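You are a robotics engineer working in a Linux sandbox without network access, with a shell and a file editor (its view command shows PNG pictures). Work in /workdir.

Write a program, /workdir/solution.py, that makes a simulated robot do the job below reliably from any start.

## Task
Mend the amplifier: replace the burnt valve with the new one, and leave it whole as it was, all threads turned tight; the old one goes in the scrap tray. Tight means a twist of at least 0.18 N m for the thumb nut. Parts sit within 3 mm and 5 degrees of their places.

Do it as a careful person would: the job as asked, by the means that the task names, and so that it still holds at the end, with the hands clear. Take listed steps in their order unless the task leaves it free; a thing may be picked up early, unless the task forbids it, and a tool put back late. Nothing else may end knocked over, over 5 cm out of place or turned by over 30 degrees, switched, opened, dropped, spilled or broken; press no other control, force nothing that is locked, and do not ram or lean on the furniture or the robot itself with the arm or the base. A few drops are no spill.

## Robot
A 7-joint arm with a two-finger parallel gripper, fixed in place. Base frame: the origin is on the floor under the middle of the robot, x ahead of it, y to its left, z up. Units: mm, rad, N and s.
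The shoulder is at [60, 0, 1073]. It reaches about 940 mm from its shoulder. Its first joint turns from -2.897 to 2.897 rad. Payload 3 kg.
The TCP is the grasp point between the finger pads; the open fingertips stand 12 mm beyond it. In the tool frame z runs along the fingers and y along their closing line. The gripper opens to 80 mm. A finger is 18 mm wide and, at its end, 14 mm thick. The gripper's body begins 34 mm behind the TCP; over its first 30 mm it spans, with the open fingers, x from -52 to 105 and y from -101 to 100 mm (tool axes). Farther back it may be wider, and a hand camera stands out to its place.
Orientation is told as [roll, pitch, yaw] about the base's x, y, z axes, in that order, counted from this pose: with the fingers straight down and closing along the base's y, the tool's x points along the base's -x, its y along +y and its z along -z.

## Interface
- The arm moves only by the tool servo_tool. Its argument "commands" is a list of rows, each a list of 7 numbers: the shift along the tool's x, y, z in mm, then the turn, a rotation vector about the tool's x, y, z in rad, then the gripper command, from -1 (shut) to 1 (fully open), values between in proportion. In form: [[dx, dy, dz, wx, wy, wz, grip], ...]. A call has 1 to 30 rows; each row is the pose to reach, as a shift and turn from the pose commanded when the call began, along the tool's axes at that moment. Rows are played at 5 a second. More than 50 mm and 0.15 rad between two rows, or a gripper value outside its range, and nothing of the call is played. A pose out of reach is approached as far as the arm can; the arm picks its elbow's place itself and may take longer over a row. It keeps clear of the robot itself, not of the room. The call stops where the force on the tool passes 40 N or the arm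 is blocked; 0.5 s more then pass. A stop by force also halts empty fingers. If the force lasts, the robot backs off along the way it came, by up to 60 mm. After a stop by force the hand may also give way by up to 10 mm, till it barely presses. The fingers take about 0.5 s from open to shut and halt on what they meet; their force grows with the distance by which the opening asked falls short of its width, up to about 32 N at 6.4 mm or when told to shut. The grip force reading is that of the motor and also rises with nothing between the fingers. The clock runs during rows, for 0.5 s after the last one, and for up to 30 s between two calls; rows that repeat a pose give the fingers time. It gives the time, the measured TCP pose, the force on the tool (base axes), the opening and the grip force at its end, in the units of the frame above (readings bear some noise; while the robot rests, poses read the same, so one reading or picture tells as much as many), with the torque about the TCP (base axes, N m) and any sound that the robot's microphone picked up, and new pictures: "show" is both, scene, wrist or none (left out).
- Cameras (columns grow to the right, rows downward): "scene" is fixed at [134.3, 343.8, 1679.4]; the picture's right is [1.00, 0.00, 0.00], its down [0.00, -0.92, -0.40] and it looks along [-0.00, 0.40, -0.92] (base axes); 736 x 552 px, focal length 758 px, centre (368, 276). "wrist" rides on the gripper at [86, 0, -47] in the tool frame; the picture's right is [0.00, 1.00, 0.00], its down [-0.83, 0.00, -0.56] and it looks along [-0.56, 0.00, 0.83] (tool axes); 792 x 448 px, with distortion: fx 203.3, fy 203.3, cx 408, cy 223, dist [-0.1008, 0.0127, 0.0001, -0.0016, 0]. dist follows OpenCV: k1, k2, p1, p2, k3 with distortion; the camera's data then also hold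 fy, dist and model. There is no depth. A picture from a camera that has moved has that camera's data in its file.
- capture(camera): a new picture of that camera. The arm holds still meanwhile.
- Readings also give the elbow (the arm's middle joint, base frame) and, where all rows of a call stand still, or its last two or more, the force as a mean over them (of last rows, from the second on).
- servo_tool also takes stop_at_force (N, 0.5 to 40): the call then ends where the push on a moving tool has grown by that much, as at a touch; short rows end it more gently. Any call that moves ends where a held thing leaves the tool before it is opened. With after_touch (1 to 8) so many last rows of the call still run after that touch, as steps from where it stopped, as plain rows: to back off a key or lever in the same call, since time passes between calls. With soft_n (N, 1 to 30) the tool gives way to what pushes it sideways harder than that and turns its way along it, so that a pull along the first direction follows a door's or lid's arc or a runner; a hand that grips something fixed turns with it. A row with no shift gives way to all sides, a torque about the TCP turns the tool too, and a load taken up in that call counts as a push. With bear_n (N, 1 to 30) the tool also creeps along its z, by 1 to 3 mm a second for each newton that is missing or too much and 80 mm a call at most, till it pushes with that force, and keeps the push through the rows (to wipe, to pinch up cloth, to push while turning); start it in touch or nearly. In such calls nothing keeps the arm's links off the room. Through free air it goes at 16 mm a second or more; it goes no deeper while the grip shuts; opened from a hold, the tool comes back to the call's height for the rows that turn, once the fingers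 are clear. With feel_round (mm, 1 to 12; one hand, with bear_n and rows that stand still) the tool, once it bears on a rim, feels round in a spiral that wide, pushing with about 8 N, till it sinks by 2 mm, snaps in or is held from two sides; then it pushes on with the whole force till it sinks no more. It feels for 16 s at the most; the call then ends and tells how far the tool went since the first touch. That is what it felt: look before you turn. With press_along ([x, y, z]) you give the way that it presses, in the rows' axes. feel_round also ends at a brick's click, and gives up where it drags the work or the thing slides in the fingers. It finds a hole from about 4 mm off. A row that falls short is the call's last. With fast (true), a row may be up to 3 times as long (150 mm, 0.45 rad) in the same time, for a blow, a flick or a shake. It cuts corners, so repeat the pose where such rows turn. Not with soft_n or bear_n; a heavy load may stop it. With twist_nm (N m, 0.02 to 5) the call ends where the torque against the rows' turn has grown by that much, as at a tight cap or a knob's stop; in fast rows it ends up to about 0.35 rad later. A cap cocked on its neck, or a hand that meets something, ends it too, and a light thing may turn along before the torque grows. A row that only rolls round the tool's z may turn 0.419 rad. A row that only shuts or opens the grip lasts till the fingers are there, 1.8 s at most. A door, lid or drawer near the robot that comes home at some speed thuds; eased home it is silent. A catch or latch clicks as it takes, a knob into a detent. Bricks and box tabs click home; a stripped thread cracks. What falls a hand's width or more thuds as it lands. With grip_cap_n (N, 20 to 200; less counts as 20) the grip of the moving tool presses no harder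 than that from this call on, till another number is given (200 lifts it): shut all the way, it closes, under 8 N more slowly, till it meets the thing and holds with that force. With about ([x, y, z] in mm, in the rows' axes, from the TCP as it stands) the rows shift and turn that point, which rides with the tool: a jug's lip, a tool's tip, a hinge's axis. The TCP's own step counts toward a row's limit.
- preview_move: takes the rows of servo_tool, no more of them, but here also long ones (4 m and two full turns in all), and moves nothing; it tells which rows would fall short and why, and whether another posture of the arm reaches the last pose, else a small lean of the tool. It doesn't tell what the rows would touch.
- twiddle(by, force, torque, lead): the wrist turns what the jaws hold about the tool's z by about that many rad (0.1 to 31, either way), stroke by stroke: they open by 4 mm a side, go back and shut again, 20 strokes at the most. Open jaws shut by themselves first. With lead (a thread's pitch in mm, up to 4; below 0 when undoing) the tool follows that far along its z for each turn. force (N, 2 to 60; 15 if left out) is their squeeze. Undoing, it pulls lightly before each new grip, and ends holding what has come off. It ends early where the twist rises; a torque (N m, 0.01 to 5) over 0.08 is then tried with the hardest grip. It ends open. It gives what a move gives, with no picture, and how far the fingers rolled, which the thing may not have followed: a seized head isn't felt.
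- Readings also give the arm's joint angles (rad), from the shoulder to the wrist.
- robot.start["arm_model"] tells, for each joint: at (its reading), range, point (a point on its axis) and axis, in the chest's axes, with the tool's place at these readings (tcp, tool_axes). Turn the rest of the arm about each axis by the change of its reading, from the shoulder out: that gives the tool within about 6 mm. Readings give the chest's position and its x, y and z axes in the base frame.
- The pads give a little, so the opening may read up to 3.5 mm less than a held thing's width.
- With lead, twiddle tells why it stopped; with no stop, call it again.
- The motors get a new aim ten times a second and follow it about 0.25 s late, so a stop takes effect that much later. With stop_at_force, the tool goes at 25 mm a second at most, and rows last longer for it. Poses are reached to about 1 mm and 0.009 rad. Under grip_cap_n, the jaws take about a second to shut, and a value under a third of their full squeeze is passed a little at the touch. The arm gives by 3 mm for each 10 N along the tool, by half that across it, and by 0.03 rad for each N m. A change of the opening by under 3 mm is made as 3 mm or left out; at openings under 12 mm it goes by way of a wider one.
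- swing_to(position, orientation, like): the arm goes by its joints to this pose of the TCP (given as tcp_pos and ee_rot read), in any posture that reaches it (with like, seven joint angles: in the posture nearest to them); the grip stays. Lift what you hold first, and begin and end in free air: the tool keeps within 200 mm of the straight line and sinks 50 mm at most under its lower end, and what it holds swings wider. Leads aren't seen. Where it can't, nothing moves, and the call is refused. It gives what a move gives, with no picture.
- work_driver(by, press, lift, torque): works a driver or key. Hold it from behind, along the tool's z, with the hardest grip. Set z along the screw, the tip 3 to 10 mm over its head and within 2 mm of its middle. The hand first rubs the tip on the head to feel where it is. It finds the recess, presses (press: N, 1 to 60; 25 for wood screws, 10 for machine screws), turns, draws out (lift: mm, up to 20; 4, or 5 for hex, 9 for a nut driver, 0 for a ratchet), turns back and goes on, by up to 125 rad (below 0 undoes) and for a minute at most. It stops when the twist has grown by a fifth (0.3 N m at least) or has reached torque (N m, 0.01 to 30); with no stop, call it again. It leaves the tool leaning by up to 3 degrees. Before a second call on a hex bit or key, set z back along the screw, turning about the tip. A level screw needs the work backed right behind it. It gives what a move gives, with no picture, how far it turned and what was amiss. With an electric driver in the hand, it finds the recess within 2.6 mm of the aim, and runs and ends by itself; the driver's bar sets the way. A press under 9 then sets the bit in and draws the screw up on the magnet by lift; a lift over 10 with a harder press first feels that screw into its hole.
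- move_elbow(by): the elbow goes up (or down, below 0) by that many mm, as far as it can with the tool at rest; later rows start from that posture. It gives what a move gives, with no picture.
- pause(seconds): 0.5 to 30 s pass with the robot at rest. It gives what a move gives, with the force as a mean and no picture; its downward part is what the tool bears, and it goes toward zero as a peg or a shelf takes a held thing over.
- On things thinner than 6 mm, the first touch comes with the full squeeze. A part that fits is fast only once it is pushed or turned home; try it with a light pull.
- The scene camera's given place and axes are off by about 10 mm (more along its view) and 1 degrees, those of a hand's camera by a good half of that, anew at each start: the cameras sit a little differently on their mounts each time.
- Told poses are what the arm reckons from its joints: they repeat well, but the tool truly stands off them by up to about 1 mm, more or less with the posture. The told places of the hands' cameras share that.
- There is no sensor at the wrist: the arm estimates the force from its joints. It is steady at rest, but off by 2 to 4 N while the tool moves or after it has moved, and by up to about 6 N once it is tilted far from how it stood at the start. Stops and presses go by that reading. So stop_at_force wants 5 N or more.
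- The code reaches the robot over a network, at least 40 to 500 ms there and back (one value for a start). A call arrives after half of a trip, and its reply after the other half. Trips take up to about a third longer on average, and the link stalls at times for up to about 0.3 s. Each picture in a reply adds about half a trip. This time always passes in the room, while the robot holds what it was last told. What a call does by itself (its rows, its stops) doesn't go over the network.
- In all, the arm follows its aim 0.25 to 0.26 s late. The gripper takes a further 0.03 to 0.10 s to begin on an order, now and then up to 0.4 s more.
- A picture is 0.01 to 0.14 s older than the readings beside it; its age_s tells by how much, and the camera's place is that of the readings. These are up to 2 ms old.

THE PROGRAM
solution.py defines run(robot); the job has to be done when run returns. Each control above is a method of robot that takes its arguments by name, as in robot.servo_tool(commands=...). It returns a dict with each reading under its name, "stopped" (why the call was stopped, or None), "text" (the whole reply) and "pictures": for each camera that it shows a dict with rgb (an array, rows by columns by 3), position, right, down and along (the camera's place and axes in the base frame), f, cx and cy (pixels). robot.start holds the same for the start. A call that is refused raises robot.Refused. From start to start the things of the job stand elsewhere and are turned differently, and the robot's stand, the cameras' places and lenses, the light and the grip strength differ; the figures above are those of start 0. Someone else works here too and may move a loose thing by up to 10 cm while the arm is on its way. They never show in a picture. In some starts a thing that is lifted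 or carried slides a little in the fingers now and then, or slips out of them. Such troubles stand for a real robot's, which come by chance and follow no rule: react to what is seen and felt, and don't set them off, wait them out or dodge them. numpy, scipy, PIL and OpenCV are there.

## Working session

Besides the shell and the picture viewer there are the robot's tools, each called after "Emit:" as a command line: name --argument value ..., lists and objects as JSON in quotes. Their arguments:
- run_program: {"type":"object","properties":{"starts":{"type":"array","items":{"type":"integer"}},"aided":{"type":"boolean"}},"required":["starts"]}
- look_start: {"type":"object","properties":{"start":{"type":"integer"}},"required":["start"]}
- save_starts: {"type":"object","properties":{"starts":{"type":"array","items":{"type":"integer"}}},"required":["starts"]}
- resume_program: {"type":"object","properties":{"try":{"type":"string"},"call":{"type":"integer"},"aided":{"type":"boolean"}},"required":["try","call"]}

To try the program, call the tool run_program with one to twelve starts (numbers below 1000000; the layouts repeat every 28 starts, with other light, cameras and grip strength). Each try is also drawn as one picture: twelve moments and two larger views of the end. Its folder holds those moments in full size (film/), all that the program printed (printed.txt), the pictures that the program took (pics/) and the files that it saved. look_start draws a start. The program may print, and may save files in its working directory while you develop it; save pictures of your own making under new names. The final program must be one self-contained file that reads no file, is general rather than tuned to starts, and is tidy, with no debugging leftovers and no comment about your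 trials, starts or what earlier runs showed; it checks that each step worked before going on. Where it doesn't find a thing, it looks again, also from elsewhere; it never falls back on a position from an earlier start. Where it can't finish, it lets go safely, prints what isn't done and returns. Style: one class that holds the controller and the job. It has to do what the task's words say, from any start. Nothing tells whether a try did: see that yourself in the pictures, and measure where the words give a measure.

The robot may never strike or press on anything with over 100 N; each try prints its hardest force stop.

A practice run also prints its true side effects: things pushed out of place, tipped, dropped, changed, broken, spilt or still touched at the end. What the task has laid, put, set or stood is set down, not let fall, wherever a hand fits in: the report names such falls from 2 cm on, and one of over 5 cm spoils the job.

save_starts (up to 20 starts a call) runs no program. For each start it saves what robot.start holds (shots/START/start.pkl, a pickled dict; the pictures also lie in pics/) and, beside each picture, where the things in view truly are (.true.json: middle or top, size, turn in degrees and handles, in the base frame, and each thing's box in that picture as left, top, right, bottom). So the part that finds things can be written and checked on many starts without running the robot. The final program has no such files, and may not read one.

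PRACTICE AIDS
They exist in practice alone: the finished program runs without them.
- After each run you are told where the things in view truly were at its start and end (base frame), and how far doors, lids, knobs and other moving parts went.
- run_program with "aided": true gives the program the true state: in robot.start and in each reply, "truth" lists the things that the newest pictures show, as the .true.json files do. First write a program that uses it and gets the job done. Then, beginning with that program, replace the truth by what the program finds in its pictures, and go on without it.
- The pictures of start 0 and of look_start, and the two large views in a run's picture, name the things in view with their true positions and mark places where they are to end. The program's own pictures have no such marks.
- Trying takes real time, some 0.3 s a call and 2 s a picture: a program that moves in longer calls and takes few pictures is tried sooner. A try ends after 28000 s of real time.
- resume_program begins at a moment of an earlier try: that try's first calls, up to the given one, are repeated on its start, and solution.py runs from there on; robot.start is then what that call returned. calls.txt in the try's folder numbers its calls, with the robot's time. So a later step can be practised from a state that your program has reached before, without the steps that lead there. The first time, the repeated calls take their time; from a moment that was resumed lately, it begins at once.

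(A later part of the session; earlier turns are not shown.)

```bash
cd /workdir && wc -l dev/p1.py dev/p2.py dev/p3.py && cat dev/p2.py
```

```text
  257 dev/p1.py
  279 dev/p2.py
 1146 dev/p3.py
 1682 total


def skin(blocks, spacing):
    """Points spread over the faces of boxes."""
    clouds = []
    for box in blocks:
        axes = [np.linspace(-1, 1, int(2 * half / spacing) + 2) for half in box.half]
        grid = np.stack(np.meshgrid(*axes), -1).reshape(-1, 3)
        clouds.append(carry(box.pose, grid[abs(grid).max(1) == 1] * box.half))
    return np.vstack(clouds)


def clearance(points, blocks):
    """The least distance from points to boxes, negative inside one."""
    least = 99.
    for box in blocks:
        outside = abs(carry(inv(box.pose), points)) - box.half
        outside = outside[outside.max(1) < max(least, 0)]
        if len(outside):
            least = min(least, (norm(outside.clip(0), axis=1) + outside.max(1).clip(max=0)).min())
    return least


def rod(radius, heights):
    """Boxes that together nearly fill an upright cylinder."""
    return [block((-.87 * radius, .87 * radius), (-radius / 2, radius / 2), heights, turn(z=k * math.pi / 3))
            for k in range(3)]


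def between_pads(pose):
    """A part's pose in the tool frame, once the flat pads have centred and squared it.
    The x axis of a part that lies across the fingers points away from the palm."""
    z = pose[:3, 2] * (1, 0, 1) / norm(pose[[0, 2], 2])
    y = (0, math.copysign(1, -z[0] if abs(z[0]) > .7 else pose[1, 1]), 0)
    squared = shift(pose[0, 3], 0, pose[2, 3])
    squared[:3, :3] = np.c_[np.cross(y, z), y, z]
    return squared


def upright_tilt(pose):
    """The tilt of the hand at which a part stands upright, from the part's pose in the tool frame."""
    return math.atan2(pose[0, 2], -pose[2, 2])


def overhead(x, y, z, yaw, tilt=0.):
    """A tool pose with the fingers down and the camera looking toward yaw."""
    return shift(x, y, z) @ turn(z=yaw) @ turn(y=tilt) @ FINGERS_DOWN


def valve_grip(at, slope=0., short=0., roll=0., flip=0):
    """A tool pose across a valve, that far from its foot and short of its axis. The fingers slope toward the foot,
    and the camera is on the dome's side unless the hand is flipped."""
    return (shift(z=at) @ turn(z=math.pi + roll) @ shift(x=short) @ turn(y=-math.pi / 2 - slope)
            @ turn(z=flip * math.pi))


def cage_holds(pose):
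    """Holds on the cage as it rests, the plainest first. A fallen cage is held over an upper edge, so that a quarter
    turn of the hand tips it from its side onto its top, from there onto an end, and from there upright.
    On its side it is too wide for the jaws, which then pinch an end wall."""
    up = np.eye(3)[abs(pose[2, :3]).argmax()] * np.sign(pose[2, :3])
    if up[2] > 0:
        return [overhead(x, 0, CAGE_HOLD, yaw) for yaw in (math.pi, 0) for x in (0, -20, 20, -40, 40)]
    holds = []
    for tilt, side in itertools.product((.87, .62), (-1, 1)):
        ahead = np.array((0, 0, -1) if up[1] else (side, 0, 0) if up[2] else (0, 0, 1))
        edge = CAGE_BLOCK.pose @ shift(*CAGE_BLOCK.half * (up + ahead))
        edge[:3, :3] = np.c_[ahead, np.cross(up, ahead), up]
        holds.append(edge @ overhead(0, 59 * side * abs(up[1]), 0, 0, tilt) @ shift(-13.5, 0, 28))
    return holds


def finger_blocks(opening):
    return [block((-9, 9), (side * (opening / 2 + inner), side * (opening / 2 + outer)), z) for side in (-1, 1)
            for inner, outer, z in ((0, 14, (-10, FINGERTIP)), (2, 23, (-22, -10)), (6, 31, (-34, -22)))]


def hand_points(opening):
    return np.vstack([skin(finger_blocks(opening), 4), HAND_BODY])


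def lying(x, y, floor, yaw):
    """The pose of a valve on its side."""
    return shift(x, y, floor + VALVE.level) @ turn(z=yaw) @ VALVE.rest


def brownness(view, pose):
    """The ratio of red to blue in a valve's glass, against that of the whole picture."""
    seen = view.eye @ pose
    across = np.cross(seen[:3, 2], seen[:3, 3])
    glass = [carry(seen, (0, 0, z)) + across * k / norm(across) for z in range(44, 72, 2) for k in range(-6, 7, 3)]
    inside, whole = (np.median((rgb[..., 0] + 8) / (rgb[..., 2] + 8))
                     for rgb in (colours(view, project(view, np.array(glass))[None]), view.rgb))
    return inside / whole


def tone_likeness(view, rgb, tone):
    """How near colours come to a tone: a brightness, a redness and a yellowness against the whole picture's."""
    red, green, blue = np.log((rgb + 10) / (np.median(view.rgb[::4, ::4], (0, 1)) + 10)).transpose(2, 0, 1)
    return np.exp(-.5 * norm((np.stack([green, red - green, green - blue], 2) - tone) / (.4, .12, .25), axis=2) ** 2)


def burnt_likeness(view, poses):
    """How well the burnt valve's black base, brown glass and white dome show in a view, for each of some poses."""
    foot, along = ((view.eye @ poses)[:, None, :3, k] for k in (3, 2))
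    across, score = np.cross(along, foot), 1
    across /= norm(across, axis=2, keepdims=True)
    for heights, tone in (((14, 19), BLACK), ((30, 42, 56, 70), BROWN), ((80, 85), WHITE)):
        z, side = np.array(list(itertools.product(heights, (-9, 0, 9)))).T[..., None]
        points = foot + z * along + side * across + np.sqrt(13 ** 2 - side ** 2) * np.cross(along, across)
        rgb = colours(view, project(view, points.reshape(-1, 3)).reshape(len(poses), -1, 2))
        score = score * tone_likeness(view, rgb, tone).mean(1)
    return np.cbrt(score)


def burnt_valve_matches(views, area):
    """The likeliest poses of the burnt valve, lying, leaning or standing on bench or deck, each with its promise."""
    matches, solid = [], np.vstack([lathe((9, 0)), VALVE_BASE[0], VALVE_DOME[0]])
    for floor, tilt in itertools.product((0, DECK), (0, 45, 60, 75, 92, 110, 125, 140)):
        rest, brown = turn(y=math.radians(tilt)) @ shift(z=-48), 0
        for view in views:
            rgb, points, valid = ground_plan(view, floor - carry(rest, solid)[:, 2].min(), area, 4)
            brown += cv2.blur(tone_likeness(view, rgb, BROWN) * valid, (5, 5))
        brown *= (abs(carry(inv(CHASSIS.pose), points)) < CHASSIS.half)[..., :2].all(2) == (floor == DECK)
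        places = np.array([shift(*point) for point in points.reshape(-1, 3)[np.argsort(-brown.ravel())[:200]]])
        poses = (places[:, None] @ [turn(z=yaw) @ rest for yaw in (VALVE.yaws if tilt else [0])]).reshape(-1, 4, 4)
        score = np.mean([burnt_likeness(view, poses) for view in views], 0)
        matches.append((poses[score.argmax()], score.max() * (1.15 if tilt in (0, 92) else 1), views[0]))
    return sorted(matches, key=lambda match: -match[1])[:4]


def amplifier_likeness(view, poses):
    """How well the dark and light patches of the amplifier match a view, for each of some poses."""
    points, darkness = AMPLIFIER_SHADES[:, :3], AMPLIFIER_SHADES[:, 3]
    seen = shade(colours(view, np.array([project(view, carry(view.eye @ pose, points)) for pose in poses])), DARK)
    return seen @ (darkness - darkness.mean()) / len(darkness) / darkness.std() / np.sqrt(seen.var(1) + .01)


def nut_solids(seen):
    """The nut as a camera sees it, given its pose in the camera's frame: brass, with the nearer end of its bore."""
    return [(KNURL, 1), (COLLAR, 1), (lathe((2.4, 16 if seen[:3, 2] @ seen[:3, 3] < 0 else 0)), 0)]


def middle(name, pose):
    """The point by which a thing's place is reckoned."""
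    return (pose @ inv(PARTS[name].rest))[:3, 3]


def leeway(points, area):
    """How far the points stay inside a level area."""
    low, high = np.transpose(area)
    return min((points[:, :2] - low).min(), (high - points[:, :2]).min())


BLACK, BROWN, WHITE = (-1.05, .03, -.03), (-.9, .35, .3), (.3, 0, -.03)
FINGERS_DOWN = turn(y=math.pi)
CAMERA_AT, FINGERTIP = (86, 0, -47), 12
PALM = block((-52, 6), (-101, 101), (-110, -37))
HAND_BODY = np.vstack([
    skin([block((-54, 34), (-103, 103), (-70, -32)), block((34, 110), (-24, 24), (-70, -32))], 10),
    skin([block((-54, 34), (-103, 103), (-110, -70)), block((-55, 55), (-55, 55), (-230, -110))], 25)])
TILT_RANGE = (-.5, .87)  # how far the hand can tilt with its fingertips on the bench
MAST = (-159, 180)  # where the robot's own mast stands, in the base frame
LOOKOUT, UPRIGHT = (-.3, 0, 2.1, 0, 1.3, 0), (-.1, 0, .4, 0, .3, 0)  # postures, without the first joint

# The amplifier and its surroundings.
DECK, CAGE_TOP, CRUISE = 58, 150, 290
SOCKET = shift(36, 0, 47)
SEATS = {'nut': shift(z=CAGE_TOP), 'cage': shift(z=DECK), 'burnt valve': SOCKET, 'new valve': SOCKET}
THREAD_PITCH, THREAD_LENGTH, TIGHT = .8, 5.5, .18
THREAD_ANGLE = THREAD_LENGTH / THREAD_PITCH * math.tau
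DECK_AREA = ((-135, 135), (-38, 122))
CHASSIS = block(*DECK_AREA, (0, DECK))
AMPLIFIER = [CHASSIS, block((2, 60), (-56, -38), (0, 44)),
             block((64, 118), (64, 112), (DECK, 106)), block((-124, -54), (62, 114), (DECK, 120)),
             block((-14, 14), (74, 102), (DECK, 110)), block((-50, -22), (-14, 14), (DECK, 128))]
STUD = block((-2.5, 2.5), (-2.5, 2.5), (DECK, 163))
BENCH = block((-700, 900), (-210, 500), (-60, 0))
NEIGHBOURS = block((465, 900), (-210, 300), (0, 50))
FREE_BENCH = ((-165, 430), (-195, 115))
SEARCH_AREA = ((-200, 480), (-240, 200))

# Places for the hand camera: x, y, z, yaw and, for some, tilt.
OVERVIEW, FRONT_VIEW = (0, -150, 370, 1.57), (0, -250, 250, 1.57, -.5)
BENCH_VIEWS = [(20, -130, 300, 1.57), (290, -130, 300, 1.57)]
SPARE_VIEWS = [(150, -200, 280, 1.57), (340, 20, 280, 3.), (-110, -120, 280, .6), (90, 40, 320, 3.75),
               (-70, 50, 310, -.7)]
CALIBRATION_VIEWS = [(-110, -70, 290, .3), FRONT_VIEW, (120, -30, 290, 3.), (80, 60, 310, 3.9),
                     (-30, -20, 310, 1.57, .35), (-70, 50, 310, -.7)] + BENCH_VIEWS

# How the hand holds the parts, and the room that it needs at the tray and at a lying valve.
NUT_HOLD, CAGE_HOLD, VALVE_HOLD = 17, 77, valve_grip(65, .14)
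RUN_UP = shift(z=-42)  # from where the fingers reach in over an edge of a fallen cage
TRAY_ROOM = skin([block((-80, 80), (-60, 60), (0, 55)), block((-70, 70), (-110, 110), (50, 120)),
                  block((-150, 150), (-35, 35), (50, 120))], 15)
VALVE_ROOM = np.vstack([carry(hold, hand_points(44)[::3]) for hold in (VALVE_HOLD, valve_grip(45, flip=1))])

# Holds on the loose nut, each with a cost: the plain ones, and for tight corners those with the very tips or a lean.
NUT_HOLDS = ([(overhead(0, 0, NUT_HOLD, 0, tilt), 0) for tilt in (*TILT_RANGE, -.25, 0, .3, .65)]
             + [(overhead(math.copysign(9, tilt), 0, NUT_HOLD, 0, tilt), 25) for tilt in (*TILT_RANGE, .65)]
             + [(overhead(0, 0, NUT_HOLD + 1, 0) @ turn(x=lean), 15) for lean in (-.13, .13)])
MOST_SKEW = .28  # how far the nut's axis may lean toward a finger for the pads to square it

# Holds on a lying valve, each with a cost: those fit for the socket, others that lift it, and those on its crown.
READY_HOLDS = [(valve_grip(at, slope, 1.5), abs(at - 63) / 8 + abs(slope - .14) * 10)
               for at in (60, 63, 66, 69) for slope in (.08, .14)]
LIFTING_HOLDS, CROWN_HOLDS = (
    [(valve_grip(at, slope, short, roll, flip), abs(at - 45) / 20 + abs(slope) * 4 + abs(roll) * 10)
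     for at in (21, 40, 47, 54, 61, 68, 75) for slope in (-.45, -.3, -.15, 0, .15, .3, .45) for flip in (0, 1)
     for short, roll in depths] for depths in ([(3, 0), (6, -.15), (6, .15)], [(17, 0), (10, -.35), (10, .35)]))
STANDING_HOLDS = [(turn(z=yaw) @ valve_grip(68, .45), 0) for yaw in np.radians(range(0, 360, 15))]

VALVE_BASE, VALVE_PLATE = (lathe((16, 11), (16, 32)), DARK), (lathe((8.5, 40), (8.5, 74)), DARK)
VALVE_DOME = (lathe((14.3, 77), *[(14.3 * math.cos(a), 80 + 12 * math.sin(a)) for a in np.linspace(0, 1.5, 8)]), None)
KNURL, COLLAR = lathe((12.4, 6), (12.4, 16)), lathe((6.7, 0), (6.7, 6))
NUT_RESTS = [(0, 11), (math.pi, 5), (.65, 12.3), (math.pi / 2, 12.4)]  # tilt, and height of the knurl's middle
CAGE_BLOCK = block((-60, 60), (-27, 27), (0, 92))
CAGE_TWINS = [CAGE_BLOCK.pose @ turn(*axis * math.pi) @ inv(CAGE_BLOCK.pose) for axis in np.eye(4, 3)]
HOLDER_BLOCK = block((-30, 30), (-30, 30), (0, 18))

# A thing fills its blocks and shows the outlines of its faces, unless its core hides them. From above it shows
# a pattern in its tint, at a level over what it rests on; rest is its pose seen from the pattern's middle.
# Standoffs say how far above and beside it the camera goes for a close look. Grip is the opening asked to hold it:
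# only a little under its width, so that the fingers can't fling it away should it slip. Loose is the opening that
# goes round it. It is best set aside near its berth, with a margin to the edge of the free bench.
VALVE = SimpleNamespace(
    grip=21, blocks=[block((-10, 10), (-10, 10), (0, 11)), block((-14, 14), (-15, 15), (11, 91))],
    faces=[VALVE_BASE, VALVE_PLATE, VALVE_DOME], standoffs=[(210, 45), (260, 45)],
    core=rod(14.5, (12, 31)) + rod(7, (33, 76)) + rod(12.5, (78, 84)),
    tint=DARK, level=15.5, rest=turn(y=math.pi / 2 + .035) @ shift(z=-40.5), yaws=np.radians(range(0, 360, 10)),
    pattern=[((-44, 56), (-23, 23), 0), ((-38, -29), (-9, 9), .45), ((-10, 35), (-13.5, 13.5), .25),
             ((-30, -8), (-16, 16), 1), ((-8, 36), (-10, 10), .55), ((-7, -1), (-6, 6), .3)])
BURNT_VALVE = SimpleNamespace(**dict(
    vars(VALVE), faces=[(lathe((16, 11), (16, 32), (14.3, 77)), None), VALVE_DOME], standoffs=[(200, 100), (250, 100)]))
NUT = SimpleNamespace(
    grip=20.5, loose=38, berth=(90, -120), margin=45, blocks=[block((-11, 11), (-11, 11), (0, 16))], core=[],
    faces=[(KNURL, YELLOW)], standoffs=[(150, 100), (200, 125), (250, 145)],
    tint=YELLOW, level=11, rest=shift(z=-11), yaws=[0.],
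    pattern=[((-21, 21), (-21, 21), 0), ((-13, 13), (-6, 6), 1), ((-6, 6), (-13, 13), 1), ((-10, 10), (-10, 10), 1)])
CAGE = SimpleNamespace(
    grip=50, loose=74, berth=(-75, -120), margin=10, blocks=[CAGE_BLOCK], faces=[(corners(CAGE_BLOCK), DARK)], core=[],
    standoffs=[(205, 45)], tint=DARK, level=85, rest=shift(z=-85), yaws=np.radians(range(0, 180, 6)),
    pattern=[((-76, 76), (-42, 42), 0), ((-62, 62), (-29, 29), 1)])
FALLEN_CAGE = SimpleNamespace(
    tint=DARK, level=47, rest=shift(z=-20) @ turn(x=math.pi / 2) @ shift(z=-46), yaws=CAGE.yaws,
    pattern=[((-76, 76), (-61, 61), 0), ((-62, 62), (-48, 48), 1)])
TRAY = SimpleNamespace(
    blocks=[block((-75, 75), (-55, 55), (0, 2))] + [block((70 * k, 75 * k), (-55, 55), (0, 30)) for k in (-1, 1)]
    + [block((-75, 75), (50 * k, 55 * k), (0, 30)) for k in (-1, 1)],
    faces=[(np.vstack([lathe((13, 0), (14.5, 30)) + [60 * a, 40 * b, 0] for a in (-1, 1) for b in (-1, 1)]), RED)],
    core=[], standoffs=[(268, 45)], tint=RED, level=22, rest=shift(z=-22), yaws=np.radians(range(0, 180, 6)),
    pattern=[((-90, 90), (-70, 70), 0), ((-75, 75), (-55, 55), 1)])
HOLDER = SimpleNamespace(
    blocks=[HOLDER_BLOCK], faces=[(corners(HOLDER_BLOCK), WOOD)], core=[],
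    tint=WOOD, level=16, rest=shift(z=-16), yaws=np.radians(range(0, 90, 10)),
    pattern=[((-42, 42), (-42, 42), 0), ((-30, 30), (-30, 30), 1), ((-9, 9), (-9, 9), np.nan)])
PARTS = {'cage': CAGE, 'tray': TRAY, 'holder': HOLDER, 'new valve': VALVE, 'burnt valve': BURNT_VALVE, 'nut': NUT}

# The outlines that show of a part between the fingers. The new valve's base is dark only on its top rim.
HELD_FACES = {'cage': CAGE.faces, 'nut': NUT.faces + [(lathe((2.4, 16)), DARK)],
              'burnt valve': [VALVE_BASE, VALVE_DOME], 'new valve': [(lathe((16, 31)), DARK), VALVE_DOME]}

# Ways in which a part may have slid between the fingers, in the tool frame.
VALVE_SLIDES = [turn(y=swing) @ shift(x, 0, z) for swing in (0, .45, .9, 1.35) for x in (0, -14) for z in (0, 12)]
SLIDES = {'cage': [shift(z=z) for z in (0, 12, 24)], 'nut': [shift()],
          'burnt valve': VALVE_SLIDES, 'new valve': VALVE_SLIDES}

# The closed amplifier as it shows in a picture: its outlines, and patches with their darkness.
CLOSED_CAGE = placed(shift(z=DECK), [CAGE_BLOCK])
AMPLIFIER_FACES = [(KNURL + [0, 0, CAGE_TOP], YELLOW), (corners(CLOSED_CAGE[0]), DARK),
                   (corners(block(*DECK_AREA, (DECK, DECK))), None),
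                   (corners(block((-135, 135), (-38, -38), (8, DECK))), BEIGE)]
AMPLIFIER_SHADES = np.array([
    (a, b, z, darkness) for x, y, z, darkness in (
        ((-55, 55), (18, 24), CAGE_TOP, 1), ((-55, 55), (-24, -18), CAGE_TOP, 1), ((-57, -30), (-24, 24), CAGE_TOP, 1),
        ((30, 57), (-24, 24), CAGE_TOP, 1), ((68, 114), (74, 100), 106, 1), ((-120, -58), (74, 100), 120, 1),
        ((85, 130), (-33, 30), DECK, 0), ((-130, -85), (-33, 30), DECK, 0), ((-50, -20), (108, 118), DECK, 0),
        ((25, 55), (108, 118), DECK, 0), ((-125, 125), (-38, -38), 50, -.3), ((-125, 125), (-90, -70), 0, -.2))
    for a in np.linspace(*x, 6) for b in np.linspace(*y, 3)])
```

```bash
cd /workdir && sed -n 1,420p dev/p3.py
```

```text
class Mender:
    """Controls the arm and does the job."""

    def __init__(self, robot):
        self.robot = robot
        self.reply = robot.start
        self.arm = robot.start['arm_model']
        self.limits = np.array(self.arm['range'])
        self.chest = shift(*robot.start['chest position']) @ np.block(
            [[np.array(robot.start['chest axes']).T, np.zeros((3, 1))], [np.zeros((1, 3)), 1]])
        self.frame = np.eye(4)             # the amplifier in the robot's base frame
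        self.mount = np.eye(4)             # the hand camera's true pose, seen from its told pose
        self.bias = np.eye(4)              # the shift that makes what it shows agree with what the hand felt
        self.opening = 80.                 # the opening last asked of the jaws
        self.side = None                   # how the hand comes at the valve socket
        self.touches = 0                   # how often the fingers have centred on the screwed-on nut
        self.home = {}                     # the poses of cage and valve as the hand found them on the amplifier
        self.where = {}                    # the poses of the things that are not in the hand
        self.lost = {'new valve', 'tray'}  # the things that have to be looked for
        self.mounted = {'nut', 'cage', 'burnt valve'}
        self.fitted = set()                # those of the mounted parts that were put on and checked
        self.scrapped = False              # whether the burnt valve lies in the tray
        self.snapped = False               # whether the valve was heard to snap home
        self.held = None                   # the name of the part in the hand
        self.in_hand = None                # its pose in the tool frame

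    # ---- Readings

    @property
    def tool(self):
        pose = shift(*self.reply['tcp_pos'])
        pose[:3, :3] = Rotation.from_euler('xyz', self.reply['ee_rot']).as_matrix()
        return inv(self.frame) @ pose @ FINGERS_DOWN

    @property
    def load(self):
        """The pose of the part in the hand."""
        return self.tool @ self.in_hand

    @property
    def gripping(self):
        return self.reply['grip_width'] > (self.opening + 1.8 if self.opening else .7)

    @property
    def tipping(self):
        """Whether the hand holds the cage over an edge."""
        return self.held == 'cage' and abs(upright_tilt(self.in_hand)) > .4

    def view(self, picture, on_hand=True, of_load=False):
        told = shift(*picture['position'])
        told[:3, :3] = Rotation.from_matrix(np.array([picture[k] for k in ('right', 'down', 'along')]).T).as_matrix()
        eye = inv(self.bias @ told @ self.mount if on_hand else told) @ self.frame
        hand = finger_blocks(self.reply['grip_width']) + [PALM]
        if self.held and not of_load:
            hand += placed(self.in_hand, PARTS[self.held].blocks)
        return SimpleNamespace(
            rgb=picture['rgb'].astype(np.float32), told=told, eye=eye,
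            focal=np.array([picture['f'], picture.get('fy', picture['f'])]),
            centre=np.array([picture['cx'], picture['cy']]), dist=picture.get('dist', [0.] * 5),
            hand=placed(eye @ self.tool, hand) if on_hand else [])

    def look(self, camera='wrist', of_load=False):
        return self.view(self.robot.capture(camera=camera)['pictures'][camera], camera == 'wrist', of_load)

    # ---- The arm's kinematics

    def links(self, joints):
        """The tool's pose, and each joint's axis and a point on it."""
        pose, axes, points = inv(self.frame) @ self.chest, [], []
        for angle, at, axis, point in zip(joints, self.arm['at'], self.arm['axis'], self.arm['point']):
            axes.append(pose[:3, :3] @ axis)
            points.append(carry(pose, point))
            step = turn(*np.multiply(axis, angle - at))
            step[:3, 3] = point - step[:3, :3] @ point
            pose = pose @ step
        tool = shift(*self.arm['tcp'])
        tool[:3, :3] = np.array(self.arm['tool_axes']).T
        return pose @ tool, np.array(axes), np.array(points)

    @property
    def shoulder(self):
        return carry(inv(self.frame) @ self.chest, self.arm['point'][0])

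    def outward(self, x, y):
        """The direction from the shoulder to a place."""
        return math.atan2(y - self.shoulder[1], x - self.shoulder[0])

    def raised(self, pose, height):
        """A tool pose lifted to a height, and moved outward where the elbow could not fold enough."""
        lift = max(0, height - pose[2, 3])
        way = (carry(pose, (0, 0, -210)) - self.shoulder)[:2]
        return shift(*way / norm(way) * np.clip(370 - norm(way), 0, lift * .6), lift) @ pose

    def posture(self, goal, seed=None):
        """Joint angles that reach a pose well inside their ranges, or None."""
        middle, half = self.limits.mean(1), np.ptp(self.limits, axis=1) / 2
        x, y, _ = (self.frame @ goal)[:3, 3] - self.chest[:3, 3] - self.arm['point'][0]
        wrists = [0] if goal[2, 2] < -.7 else [-1.8, 1.8]
        seeds = [[math.atan2(y, x), .3, 0, 1.9, wrist, .9, roll] for wrist in wrists for roll in (-2.7, -.8, 1.1)]
        best, least = None, np.inf
        for joints in np.array(seeds if seed is None else [seed], float):
            for step in range(45):
                tool, axes, points = self.links(joints)
                miss = np.r_[(goal - tool)[:3, 3] / 300, rotvec(goal @ inv(tool))]
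                slope = np.vstack([np.cross(axes, tool[:3, 3] - points).T / 300, axes.T])
                inverse = slope.T @ inv(slope @ slope.T + 1e-3 * np.eye(6))
                strain = (joints - middle) / half
                relax = (-strain ** 9 * [1, 1, 1, 0, 1, 1, 1] - [0, 0, .4 * joints[2], 0, 0, 0, 0]) * .4 * (step < 36)
                change = inverse @ miss + relax - inverse @ (slope @ relax)
                joints = np.clip(joints + change / max(1, abs(change).max() / .4), *(self.limits + [.03, -.03]).T)
            cost = (strain ** 10).sum() + .1 * joints[2] ** 2
            if norm(miss) < .003 and cost < least:
                best, least = joints, cost
        return best

    def arm_points(self, joints):
        """Points on the forearm and wrist."""
        tool, _, points = self.links(joints)
        spine = np.vstack([np.linspace(points[3], points[5], 8), np.linspace(points[5], carry(tool, (0, 0, -210)), 3)])
        ball = np.array([p for p in itertools.product((-1, 0, 1), repeat=3) if any(p)])
        return (spine[:, None] + 62 * ball / norm(ball, axis=1, keepdims=True)).reshape(-1, 3)

    def ease(self, pose):
        """How far the joints stay from their limits, and the elbow from lying over, on the way down to a pose.
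        0 if the pose is out of reach."""
        hover = shift(z=45) @ pose
        joints = self.posture(hover)
        if joints is None:
            return 0.
        way = [self.posture(at, joints) for at in (pose, *(self.raised(hover, hover[2, 3] + z) for z in (60, 160)))]
        if any(q is None for q in way):
            return 0.
        way = np.array(way + [joints])
        return min(abs(way[..., None] - self.limits).min(), max(.01, 1 - abs(way[:, 2]).max()))

    def choose(self, options):
        """Of (score, tool poses, result) options, the result of the best that the arm reaches, at ease if it can."""
        ranked, strained = sorted(options, key=lambda option: -option[0]), None
        for _, poses, result in ranked[:30] + ranked[30::len(ranked) // 90 + 1]:
            ease = min(map(self.ease, poses))
            if ease > .15:
                return result
            if ease and strained is None:
                strained = result
        return strained

    def obstacles(self, *ignored):
        """Boxes round all that stands on the bench and behind it."""
        behind = max([128.] + [max(corners(b)[:, 1]) + 5 for b in self.blocks_of('tray')])
        leaflet = block((-300, 900), (0, 200), (0, 310), shift(y=behind) @ turn(x=-.45))
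        things = [b for name in self.where if name not in ignored for b in self.blocks_of(name)]
        return AMPLIFIER + [STUD, NEIGHBOURS, leaflet] + things

    def blocks_of(self, name):
        return placed(self.where[name], PARTS[name].blocks) if name in self.where else []

    # ---- Motion

    def play(self, rows, **options):
        """Plays rows of shifts and turns in the tool frame. Returns whether they ran to their end."""
        commands = [[*map(float, row), self.opening / 40 - 1] for row in rows]
        self.reply = self.robot.servo_tool(commands=commands, **options)
        self.snapped |= 'snap' in self.reply['text']
        return not self.reply['stopped']

    def jaws(self, opening):
        self.opening = float(opening)
        self.play(np.zeros((2, 6)))

    def nudge(self, x=0., y=0., z=0., yaw=0., **options):
        """A small step from the commanded pose, along the amplifier's axes."""
        axes = self.tool[:3, :3].T
        return self.play([np.r_[axes @ (x, y, z), axes @ (0, 0, yaw)]], **options)

    def move(self, goal, step=30., **options):
        """Goes straight to a pose. Returns whether nothing stopped the arm."""
        for _ in range(8):
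            way = inv(self.tool) @ goal
            way = np.r_[way[:3, 3], rotvec(way)]
            count = max(1, math.ceil(max(norm(way[:3]) / step, norm(way[3:]) / .14)))
            if not self.play([way * k / count for k in range(1, min(count, 30) + 1)], **options):
                return False
            if count <= 30:
                break
        return True

    def miss(self, goal):
        """How far the tool is from a pose, with a degree counted as a millimetre."""
        way = inv(self.tool) @ goal
        return max(norm(way[:3, 3]), math.degrees(norm(rotvec(way))))

    def arrive(self, goal, within=1.5):
        """Goes straight to a pose through free air and settles there."""
        for _ in range(4):
            if self.miss(goal) < within or not self.move(goal):
                break
        self.check_grip()
        if self.miss(goal) > 4:
            raise RuntimeError('the arm could not reach its goal')

    def feel(self, goal, force=8., step=1.5):
        """Creeps to a pose. Returns whether something stopped the hand twice at the same place."""
        last = None
        for _ in range(5):
            if self.move(goal, step, stop_at_force=force):
                self.check_grip()
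                return False
            self.check_grip()
            if last is not None and norm((self.tool - last)[:3, 3]) < 1:
                break
            last = self.tool
        return True

    def rise(self, height):
        if self.tool[2, 3] < height - 3:
            self.move(shift(z=height - self.tool[2, 3]) @ self.tool)
        self.check_grip()

    def swing(self, joints, goal=None):
        """Goes to a posture with all joints turning evenly, in legs that are short enough to keep to that way.
        Where the robot refuses a leg, the tool follows it in straight steps. A goal is the exact pose to end at."""
        start = np.array(self.reply['joint angles'])
        legs = math.ceil(abs((joints - start) * [1, 1, 1, 1, 1, 1, .4]).max() + 1e-6)
        postures = np.linspace(start, joints, 4 * legs + 1)[1:]
        poses = np.array([self.links(posture)[0] for posture in postures])
        if goal is not None:
            poses[-1] = goal
        for like, steps in zip(postures[3::4], np.split(poses, legs)):
            end = self.frame @ steps[-1]
            try:
                self.reply = self.robot.swing_to(
                    position=end[:3, 3].tolist(), like=like.tolist(),
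                    orientation=Rotation.from_matrix((end @ FINGERS_DOWN)[:3, :3]).as_euler('xyz').tolist())
            except self.robot.Refused:
                all(map(self.move, steps))
            self.check_grip()
            if self.miss(steps[-1]) > 10:
                raise RuntimeError('the arm was stopped on its way')

    def leave_mast(self):
        """Takes the forearm away from the robot's mast, if it is near. From behind the mast it comes over the top."""
        elbow, wrist = carry(self.frame, self.links(self.reply['joint angles'])[2])[[3, 5]] @ (1, 1j, 0)
        mast = (complex(*MAST) - elbow) * abs(wrist - elbow) / (wrist - elbow)  # along the forearm, and to its left
        if mast.real < 100 or mast.imag > 100:
            return
        behind = mast.imag < 50
        self.move(shift(*self.shoulder) @ turn(z=.3 if behind else -.3) @ shift(*-self.shoulder) @ self.tool)
        if behind:
            aside = np.array(self.reply['joint angles']) + (.3, 0, 0, 0, 0, 0, 0)
            for joints in (aside, np.where((1, 0, 1, 0, 0, 0, 1), aside, (0, *UPRIGHT)), (1, *UPRIGHT), (1, *LOOKOUT)):
                self.swing(np.array(joints))

    def cross_to(self, goal, joints):
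        """Goes up and swings over to above a pose, at the lowest height that clears everything.
        Returns whether there was such a way."""
        blocks, points = self.obstacles() + [BENCH], hand_points(self.reply['grip_width'])[::3]
        if self.held:
            points = np.vstack([points, carry(self.in_hand, skin(PARTS[self.held].blocks, 10))])
        lowest = min(self.tool[2, 3], goal[2, 3])
        ends = [(self.tool, self.reply['joint angles']), (goal, joints)]
        tops = list(ends)
        for height in np.arange(lowest, max(lowest + 1, CRUISE + 150), 25):
            for k, (pose, seed) in enumerate(ends):
                above = self.posture(self.raised(pose, height), seed)
                tops[k] = tops[k] if above is None else (self.raised(pose, height), above)
            if any(clearance(np.vstack([carry(self.links(q)[0], points), self.arm_points(q)]), blocks) < 22
                   for q in np.linspace(tops[0][1], tops[1][1], 25)):
                continue
            gaps = [[clearance(carry(pose, points), blocks) for pose in np.linspace(end[0], top[0], 10)]
                    for end, top in zip(ends, tops)]
            if all(min(gap) > min(gap[0] - 3, 10) for gap in gaps):
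                if self.miss(tops[0][0]) > 3:
                    self.move(tops[0][0])
                    self.check_grip()
                self.swing(tops[1][1], tops[1][0])
                return True
        return False

    def travel(self, goal, joints=None, within=1.5):
        """Goes to a pose from above, if need be by way of the middle of the bench."""
        joints = self.posture(goal, joints)
        if joints is None:
            raise RuntimeError('a pose is out of reach')
        if not self.cross_to(goal, joints):
            via = overhead(80, 0, CRUISE + 50, self.outward(80, 0))
            if not (self.cross_to(via, self.posture(via)) and self.cross_to(goal, joints)):
                raise RuntimeError('there is no free way to a pose')
        self.arrive(goal, within)

    def look_from(self, x, y, z, yaw, tilt=0.):
        """A picture with the hand camera at that place, or None if it can't get there."""
        for change in (0, .5, -.5):
            goal = shift(x, y, z) @ overhead(0, 0, 0, yaw + change, tilt) @ shift(*np.negative(CAMERA_AT))
            gap = clearance(carry(goal, hand_points(self.opening)), self.obstacles())
            if gap > 15 and self.posture(goal) is not None:
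                self.travel(goal)
                return self.look()
        return None

    def look_round(self, spots):
        return [view for view in (self.look_from(*spot) for spot in spots) if view]

    def look_at(self, name, place):
        """Up to two close pictures of a thing, from different sides."""
        yaws, views = self.outward(*place[:2]) + np.array([-.6, .6, -1.5, 1.5, -2.4, 2.4]), []
        for (height, aside), yaw in itertools.product(PARTS[name].standoffs, yaws):
            eye = place + (-aside * math.cos(yaw), -aside * math.sin(yaw), height)
            if len(views) < 2 and not hidden((place - eye)[None], placed(shift(*-eye), self.screens(name)), 0)[0]:
                views += self.look_round([(*eye, yaw)])
        return views

    # ---- Finding the amplifier

    def spot_amplifier(self, view):
        """The amplifier's pose in the view's frame of reference, or None. It shows by its nut on the dark cage."""
        eye = inv(view.eye)[:3, 3]
        level = (inv(self.frame) @ self.chest)[2, 3] - 170
        reach = (eye[2] - level) * 1.6
        rgb, points, valid = ground_plan(view, level, [(c - reach, c + reach) for c in eye[:2]], 3)
        score, _ = match_plan(shade(rgb, YELLOW), valid, NUT.pattern, NUT.yaws, 3, .05)
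        best, highest = None, .6
        for cell in peaks(score, 10, .25):
            poses = [shift(*eye + (points[cell] - eye) * scale) @ turn(z=yaw) @ shift(z=-CAGE_TOP - 12)
                     for scale in np.linspace(.7, 1.3, 19) for yaw in np.radians(range(0, 360, 5))]
            match = amplifier_likeness(view, poses)
            if match.max() > .4:
                pose = poses[match.argmax()]
                for _ in range(2):
                    x, share = fit_outlines([view], lambda x, v: v.eye @ pose @ shift(*x[:3]) @ turn(z=x[3]),
                                            AMPLIFIER_FACES, [30, 30, 60, .1], (12, 8, 4, 2), AMPLIFIER + CLOSED_CAGE)
                    pose = pose @ shift(*x[:3]) @ turn(z=x[3])
                if share > highest and amplifier_likeness(view, [pose])[0] > .25:
                    best, highest = pose, share
        return best

    def sightings(self):
        """Yields poses of the amplifier in the base frame, as both cameras show it during a sweep of the arm."""
        self.leave_mast()
        for azimuth in (None, 1.4, .7, 0, -.7, -1.4):
            self.frame, self.where = np.eye(4), {}
            if azimuth is not None:
                self.rise(self.shoulder[2] + 50)
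                self.swing(np.array((azimuth, *LOOKOUT)))
            poses = [self.spot_amplifier(self.look(camera)) for camera in ('scene', 'wrist')]
            yield from [pose for pose in poses if pose is not None]

    def find_amplifier(self):
        """Makes the amplifier the frame of reference."""
        self.side, self.bias, self.lost = None, np.eye(4), {'new valve', 'tray'}
        for self.frame in self.sightings():
            self.where = {name: SEATS[name] for name in self.mounted}
            view = self.look_from(*OVERVIEW)
            pose = view and self.spot_amplifier(view)
            if pose is not None and norm(pose[:3, 3]) < 120:
                self.frame = self.frame @ pose
                if self.calibrate([view] + self.look_round(CALIBRATION_VIEWS)):
                    return self.plan_side()
        raise RuntimeError('the amplifier was not found')

    def calibrate(self, views):
        """Fits the amplifier's pose and the hand camera's mount to views from all round. Returns whether they agree."""
        share = 0
        for count, reaches in ((1, (20, 10)), (2, (10, 6)), (4, (5, 3, 2, 2))):
            x, share = fit_outlines(
                views, lambda x, v: inv(v.told @ self.mount @ motion(x)) @ self.frame @ shift(*x[6:9]) @ turn(z=x[9]),
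                AMPLIFIER_FACES[:count], [5] * 3 + [.01] * 3 + [10] * 3 + [.05], reaches, AMPLIFIER + CLOSED_CAGE)
            self.mount, self.frame = self.mount @ motion(x), self.frame @ shift(*x[6:9]) @ turn(z=x[9])
        if share < .6 or len(views) < 5:
            self.mount = np.eye(4)
            return False
        for view in views:
            view.eye = inv(view.told @ self.mount) @ self.frame
        self.note_things(views[-2:])
        return True

    def correct(self, x=0., y=0., z=0.):
        """Shifts the frame, and with it all that the hand camera shows, to where the hand felt the amplifier."""
        frame = self.frame @ shift(x, y, z)
        self.bias, self.frame = frame @ inv(self.frame) @ self.bias, frame

    def plan_side(self):
        """Chooses the direction from which the hand takes a valve in the socket."""
        best = -np.inf
        blocks = self.obstacles(*self.mounted) + [BENCH]
        for azimuth in np.radians([-35, -42, -50, -57, -87, -92]):
            seat = SOCKET @ turn(z=azimuth + math.pi)
            goal = seat @ VALVE_HOLD
            joints = self.posture(goal)
            if joints is None or self.posture(shift(z=130) @ goal @ shift(z=-60), joints) is None:
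                continue
            hand = np.vstack([carry(goal @ shift(z=-back), hand_points(34)) for back in (0, 30, 60)])
            arm = np.vstack([self.arm_points(joints), carry(shift(*-60 * goal[:3, 2]), self.arm_points(joints))])
            gap = min(clearance(hand, blocks), clearance(arm, blocks) - 5)
            score = min(gap, 5) + 20 * min(.4, abs(joints[:, None] - self.limits).min())
            if gap > 1 and score > best:
                best, self.side = score, SimpleNamespace(seat=seat, joints=joints, points=np.vstack([hand, arm]))
        if self.side is None:
            raise RuntimeError('the valve socket is out of reach')

    # ---- Finding loose things

    def screens(self, name):
        """The boxes that may hide a thing."""
        return AMPLIFIER + (self.blocks_of('cage') if name != 'cage' else [])

    def shelves(self, name):
        """The boxes on whose tops a thing may rest."""
        if name == 'nut':
            return [BENCH, CHASSIS] + self.blocks_of('cage') + self.blocks_of('holder') + self.blocks_of('tray')[:1]
        near = name == 'new valve' and name in self.where and clearance(self.where[name][None, :3, 3], [CHASSIS]) < 40
        return [BENCH, CHASSIS] if near else [BENCH]

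    def refine(self, name, pose, views, reaches=(4, 3, 2), perched=False):
        """Fits a thing's place and yaw to the views, and its height and tilt if it may be perched on something.
        Returns its pose and how well it fits."""
        part, pivot = PARTS[name], middle(name, pose)
        is_round = name not in ('cage', 'tray', 'holder') and abs(pose[2, 2]) > .99
        rise, tilt = (10, .1) if perched else (.3, 1e-6)
```

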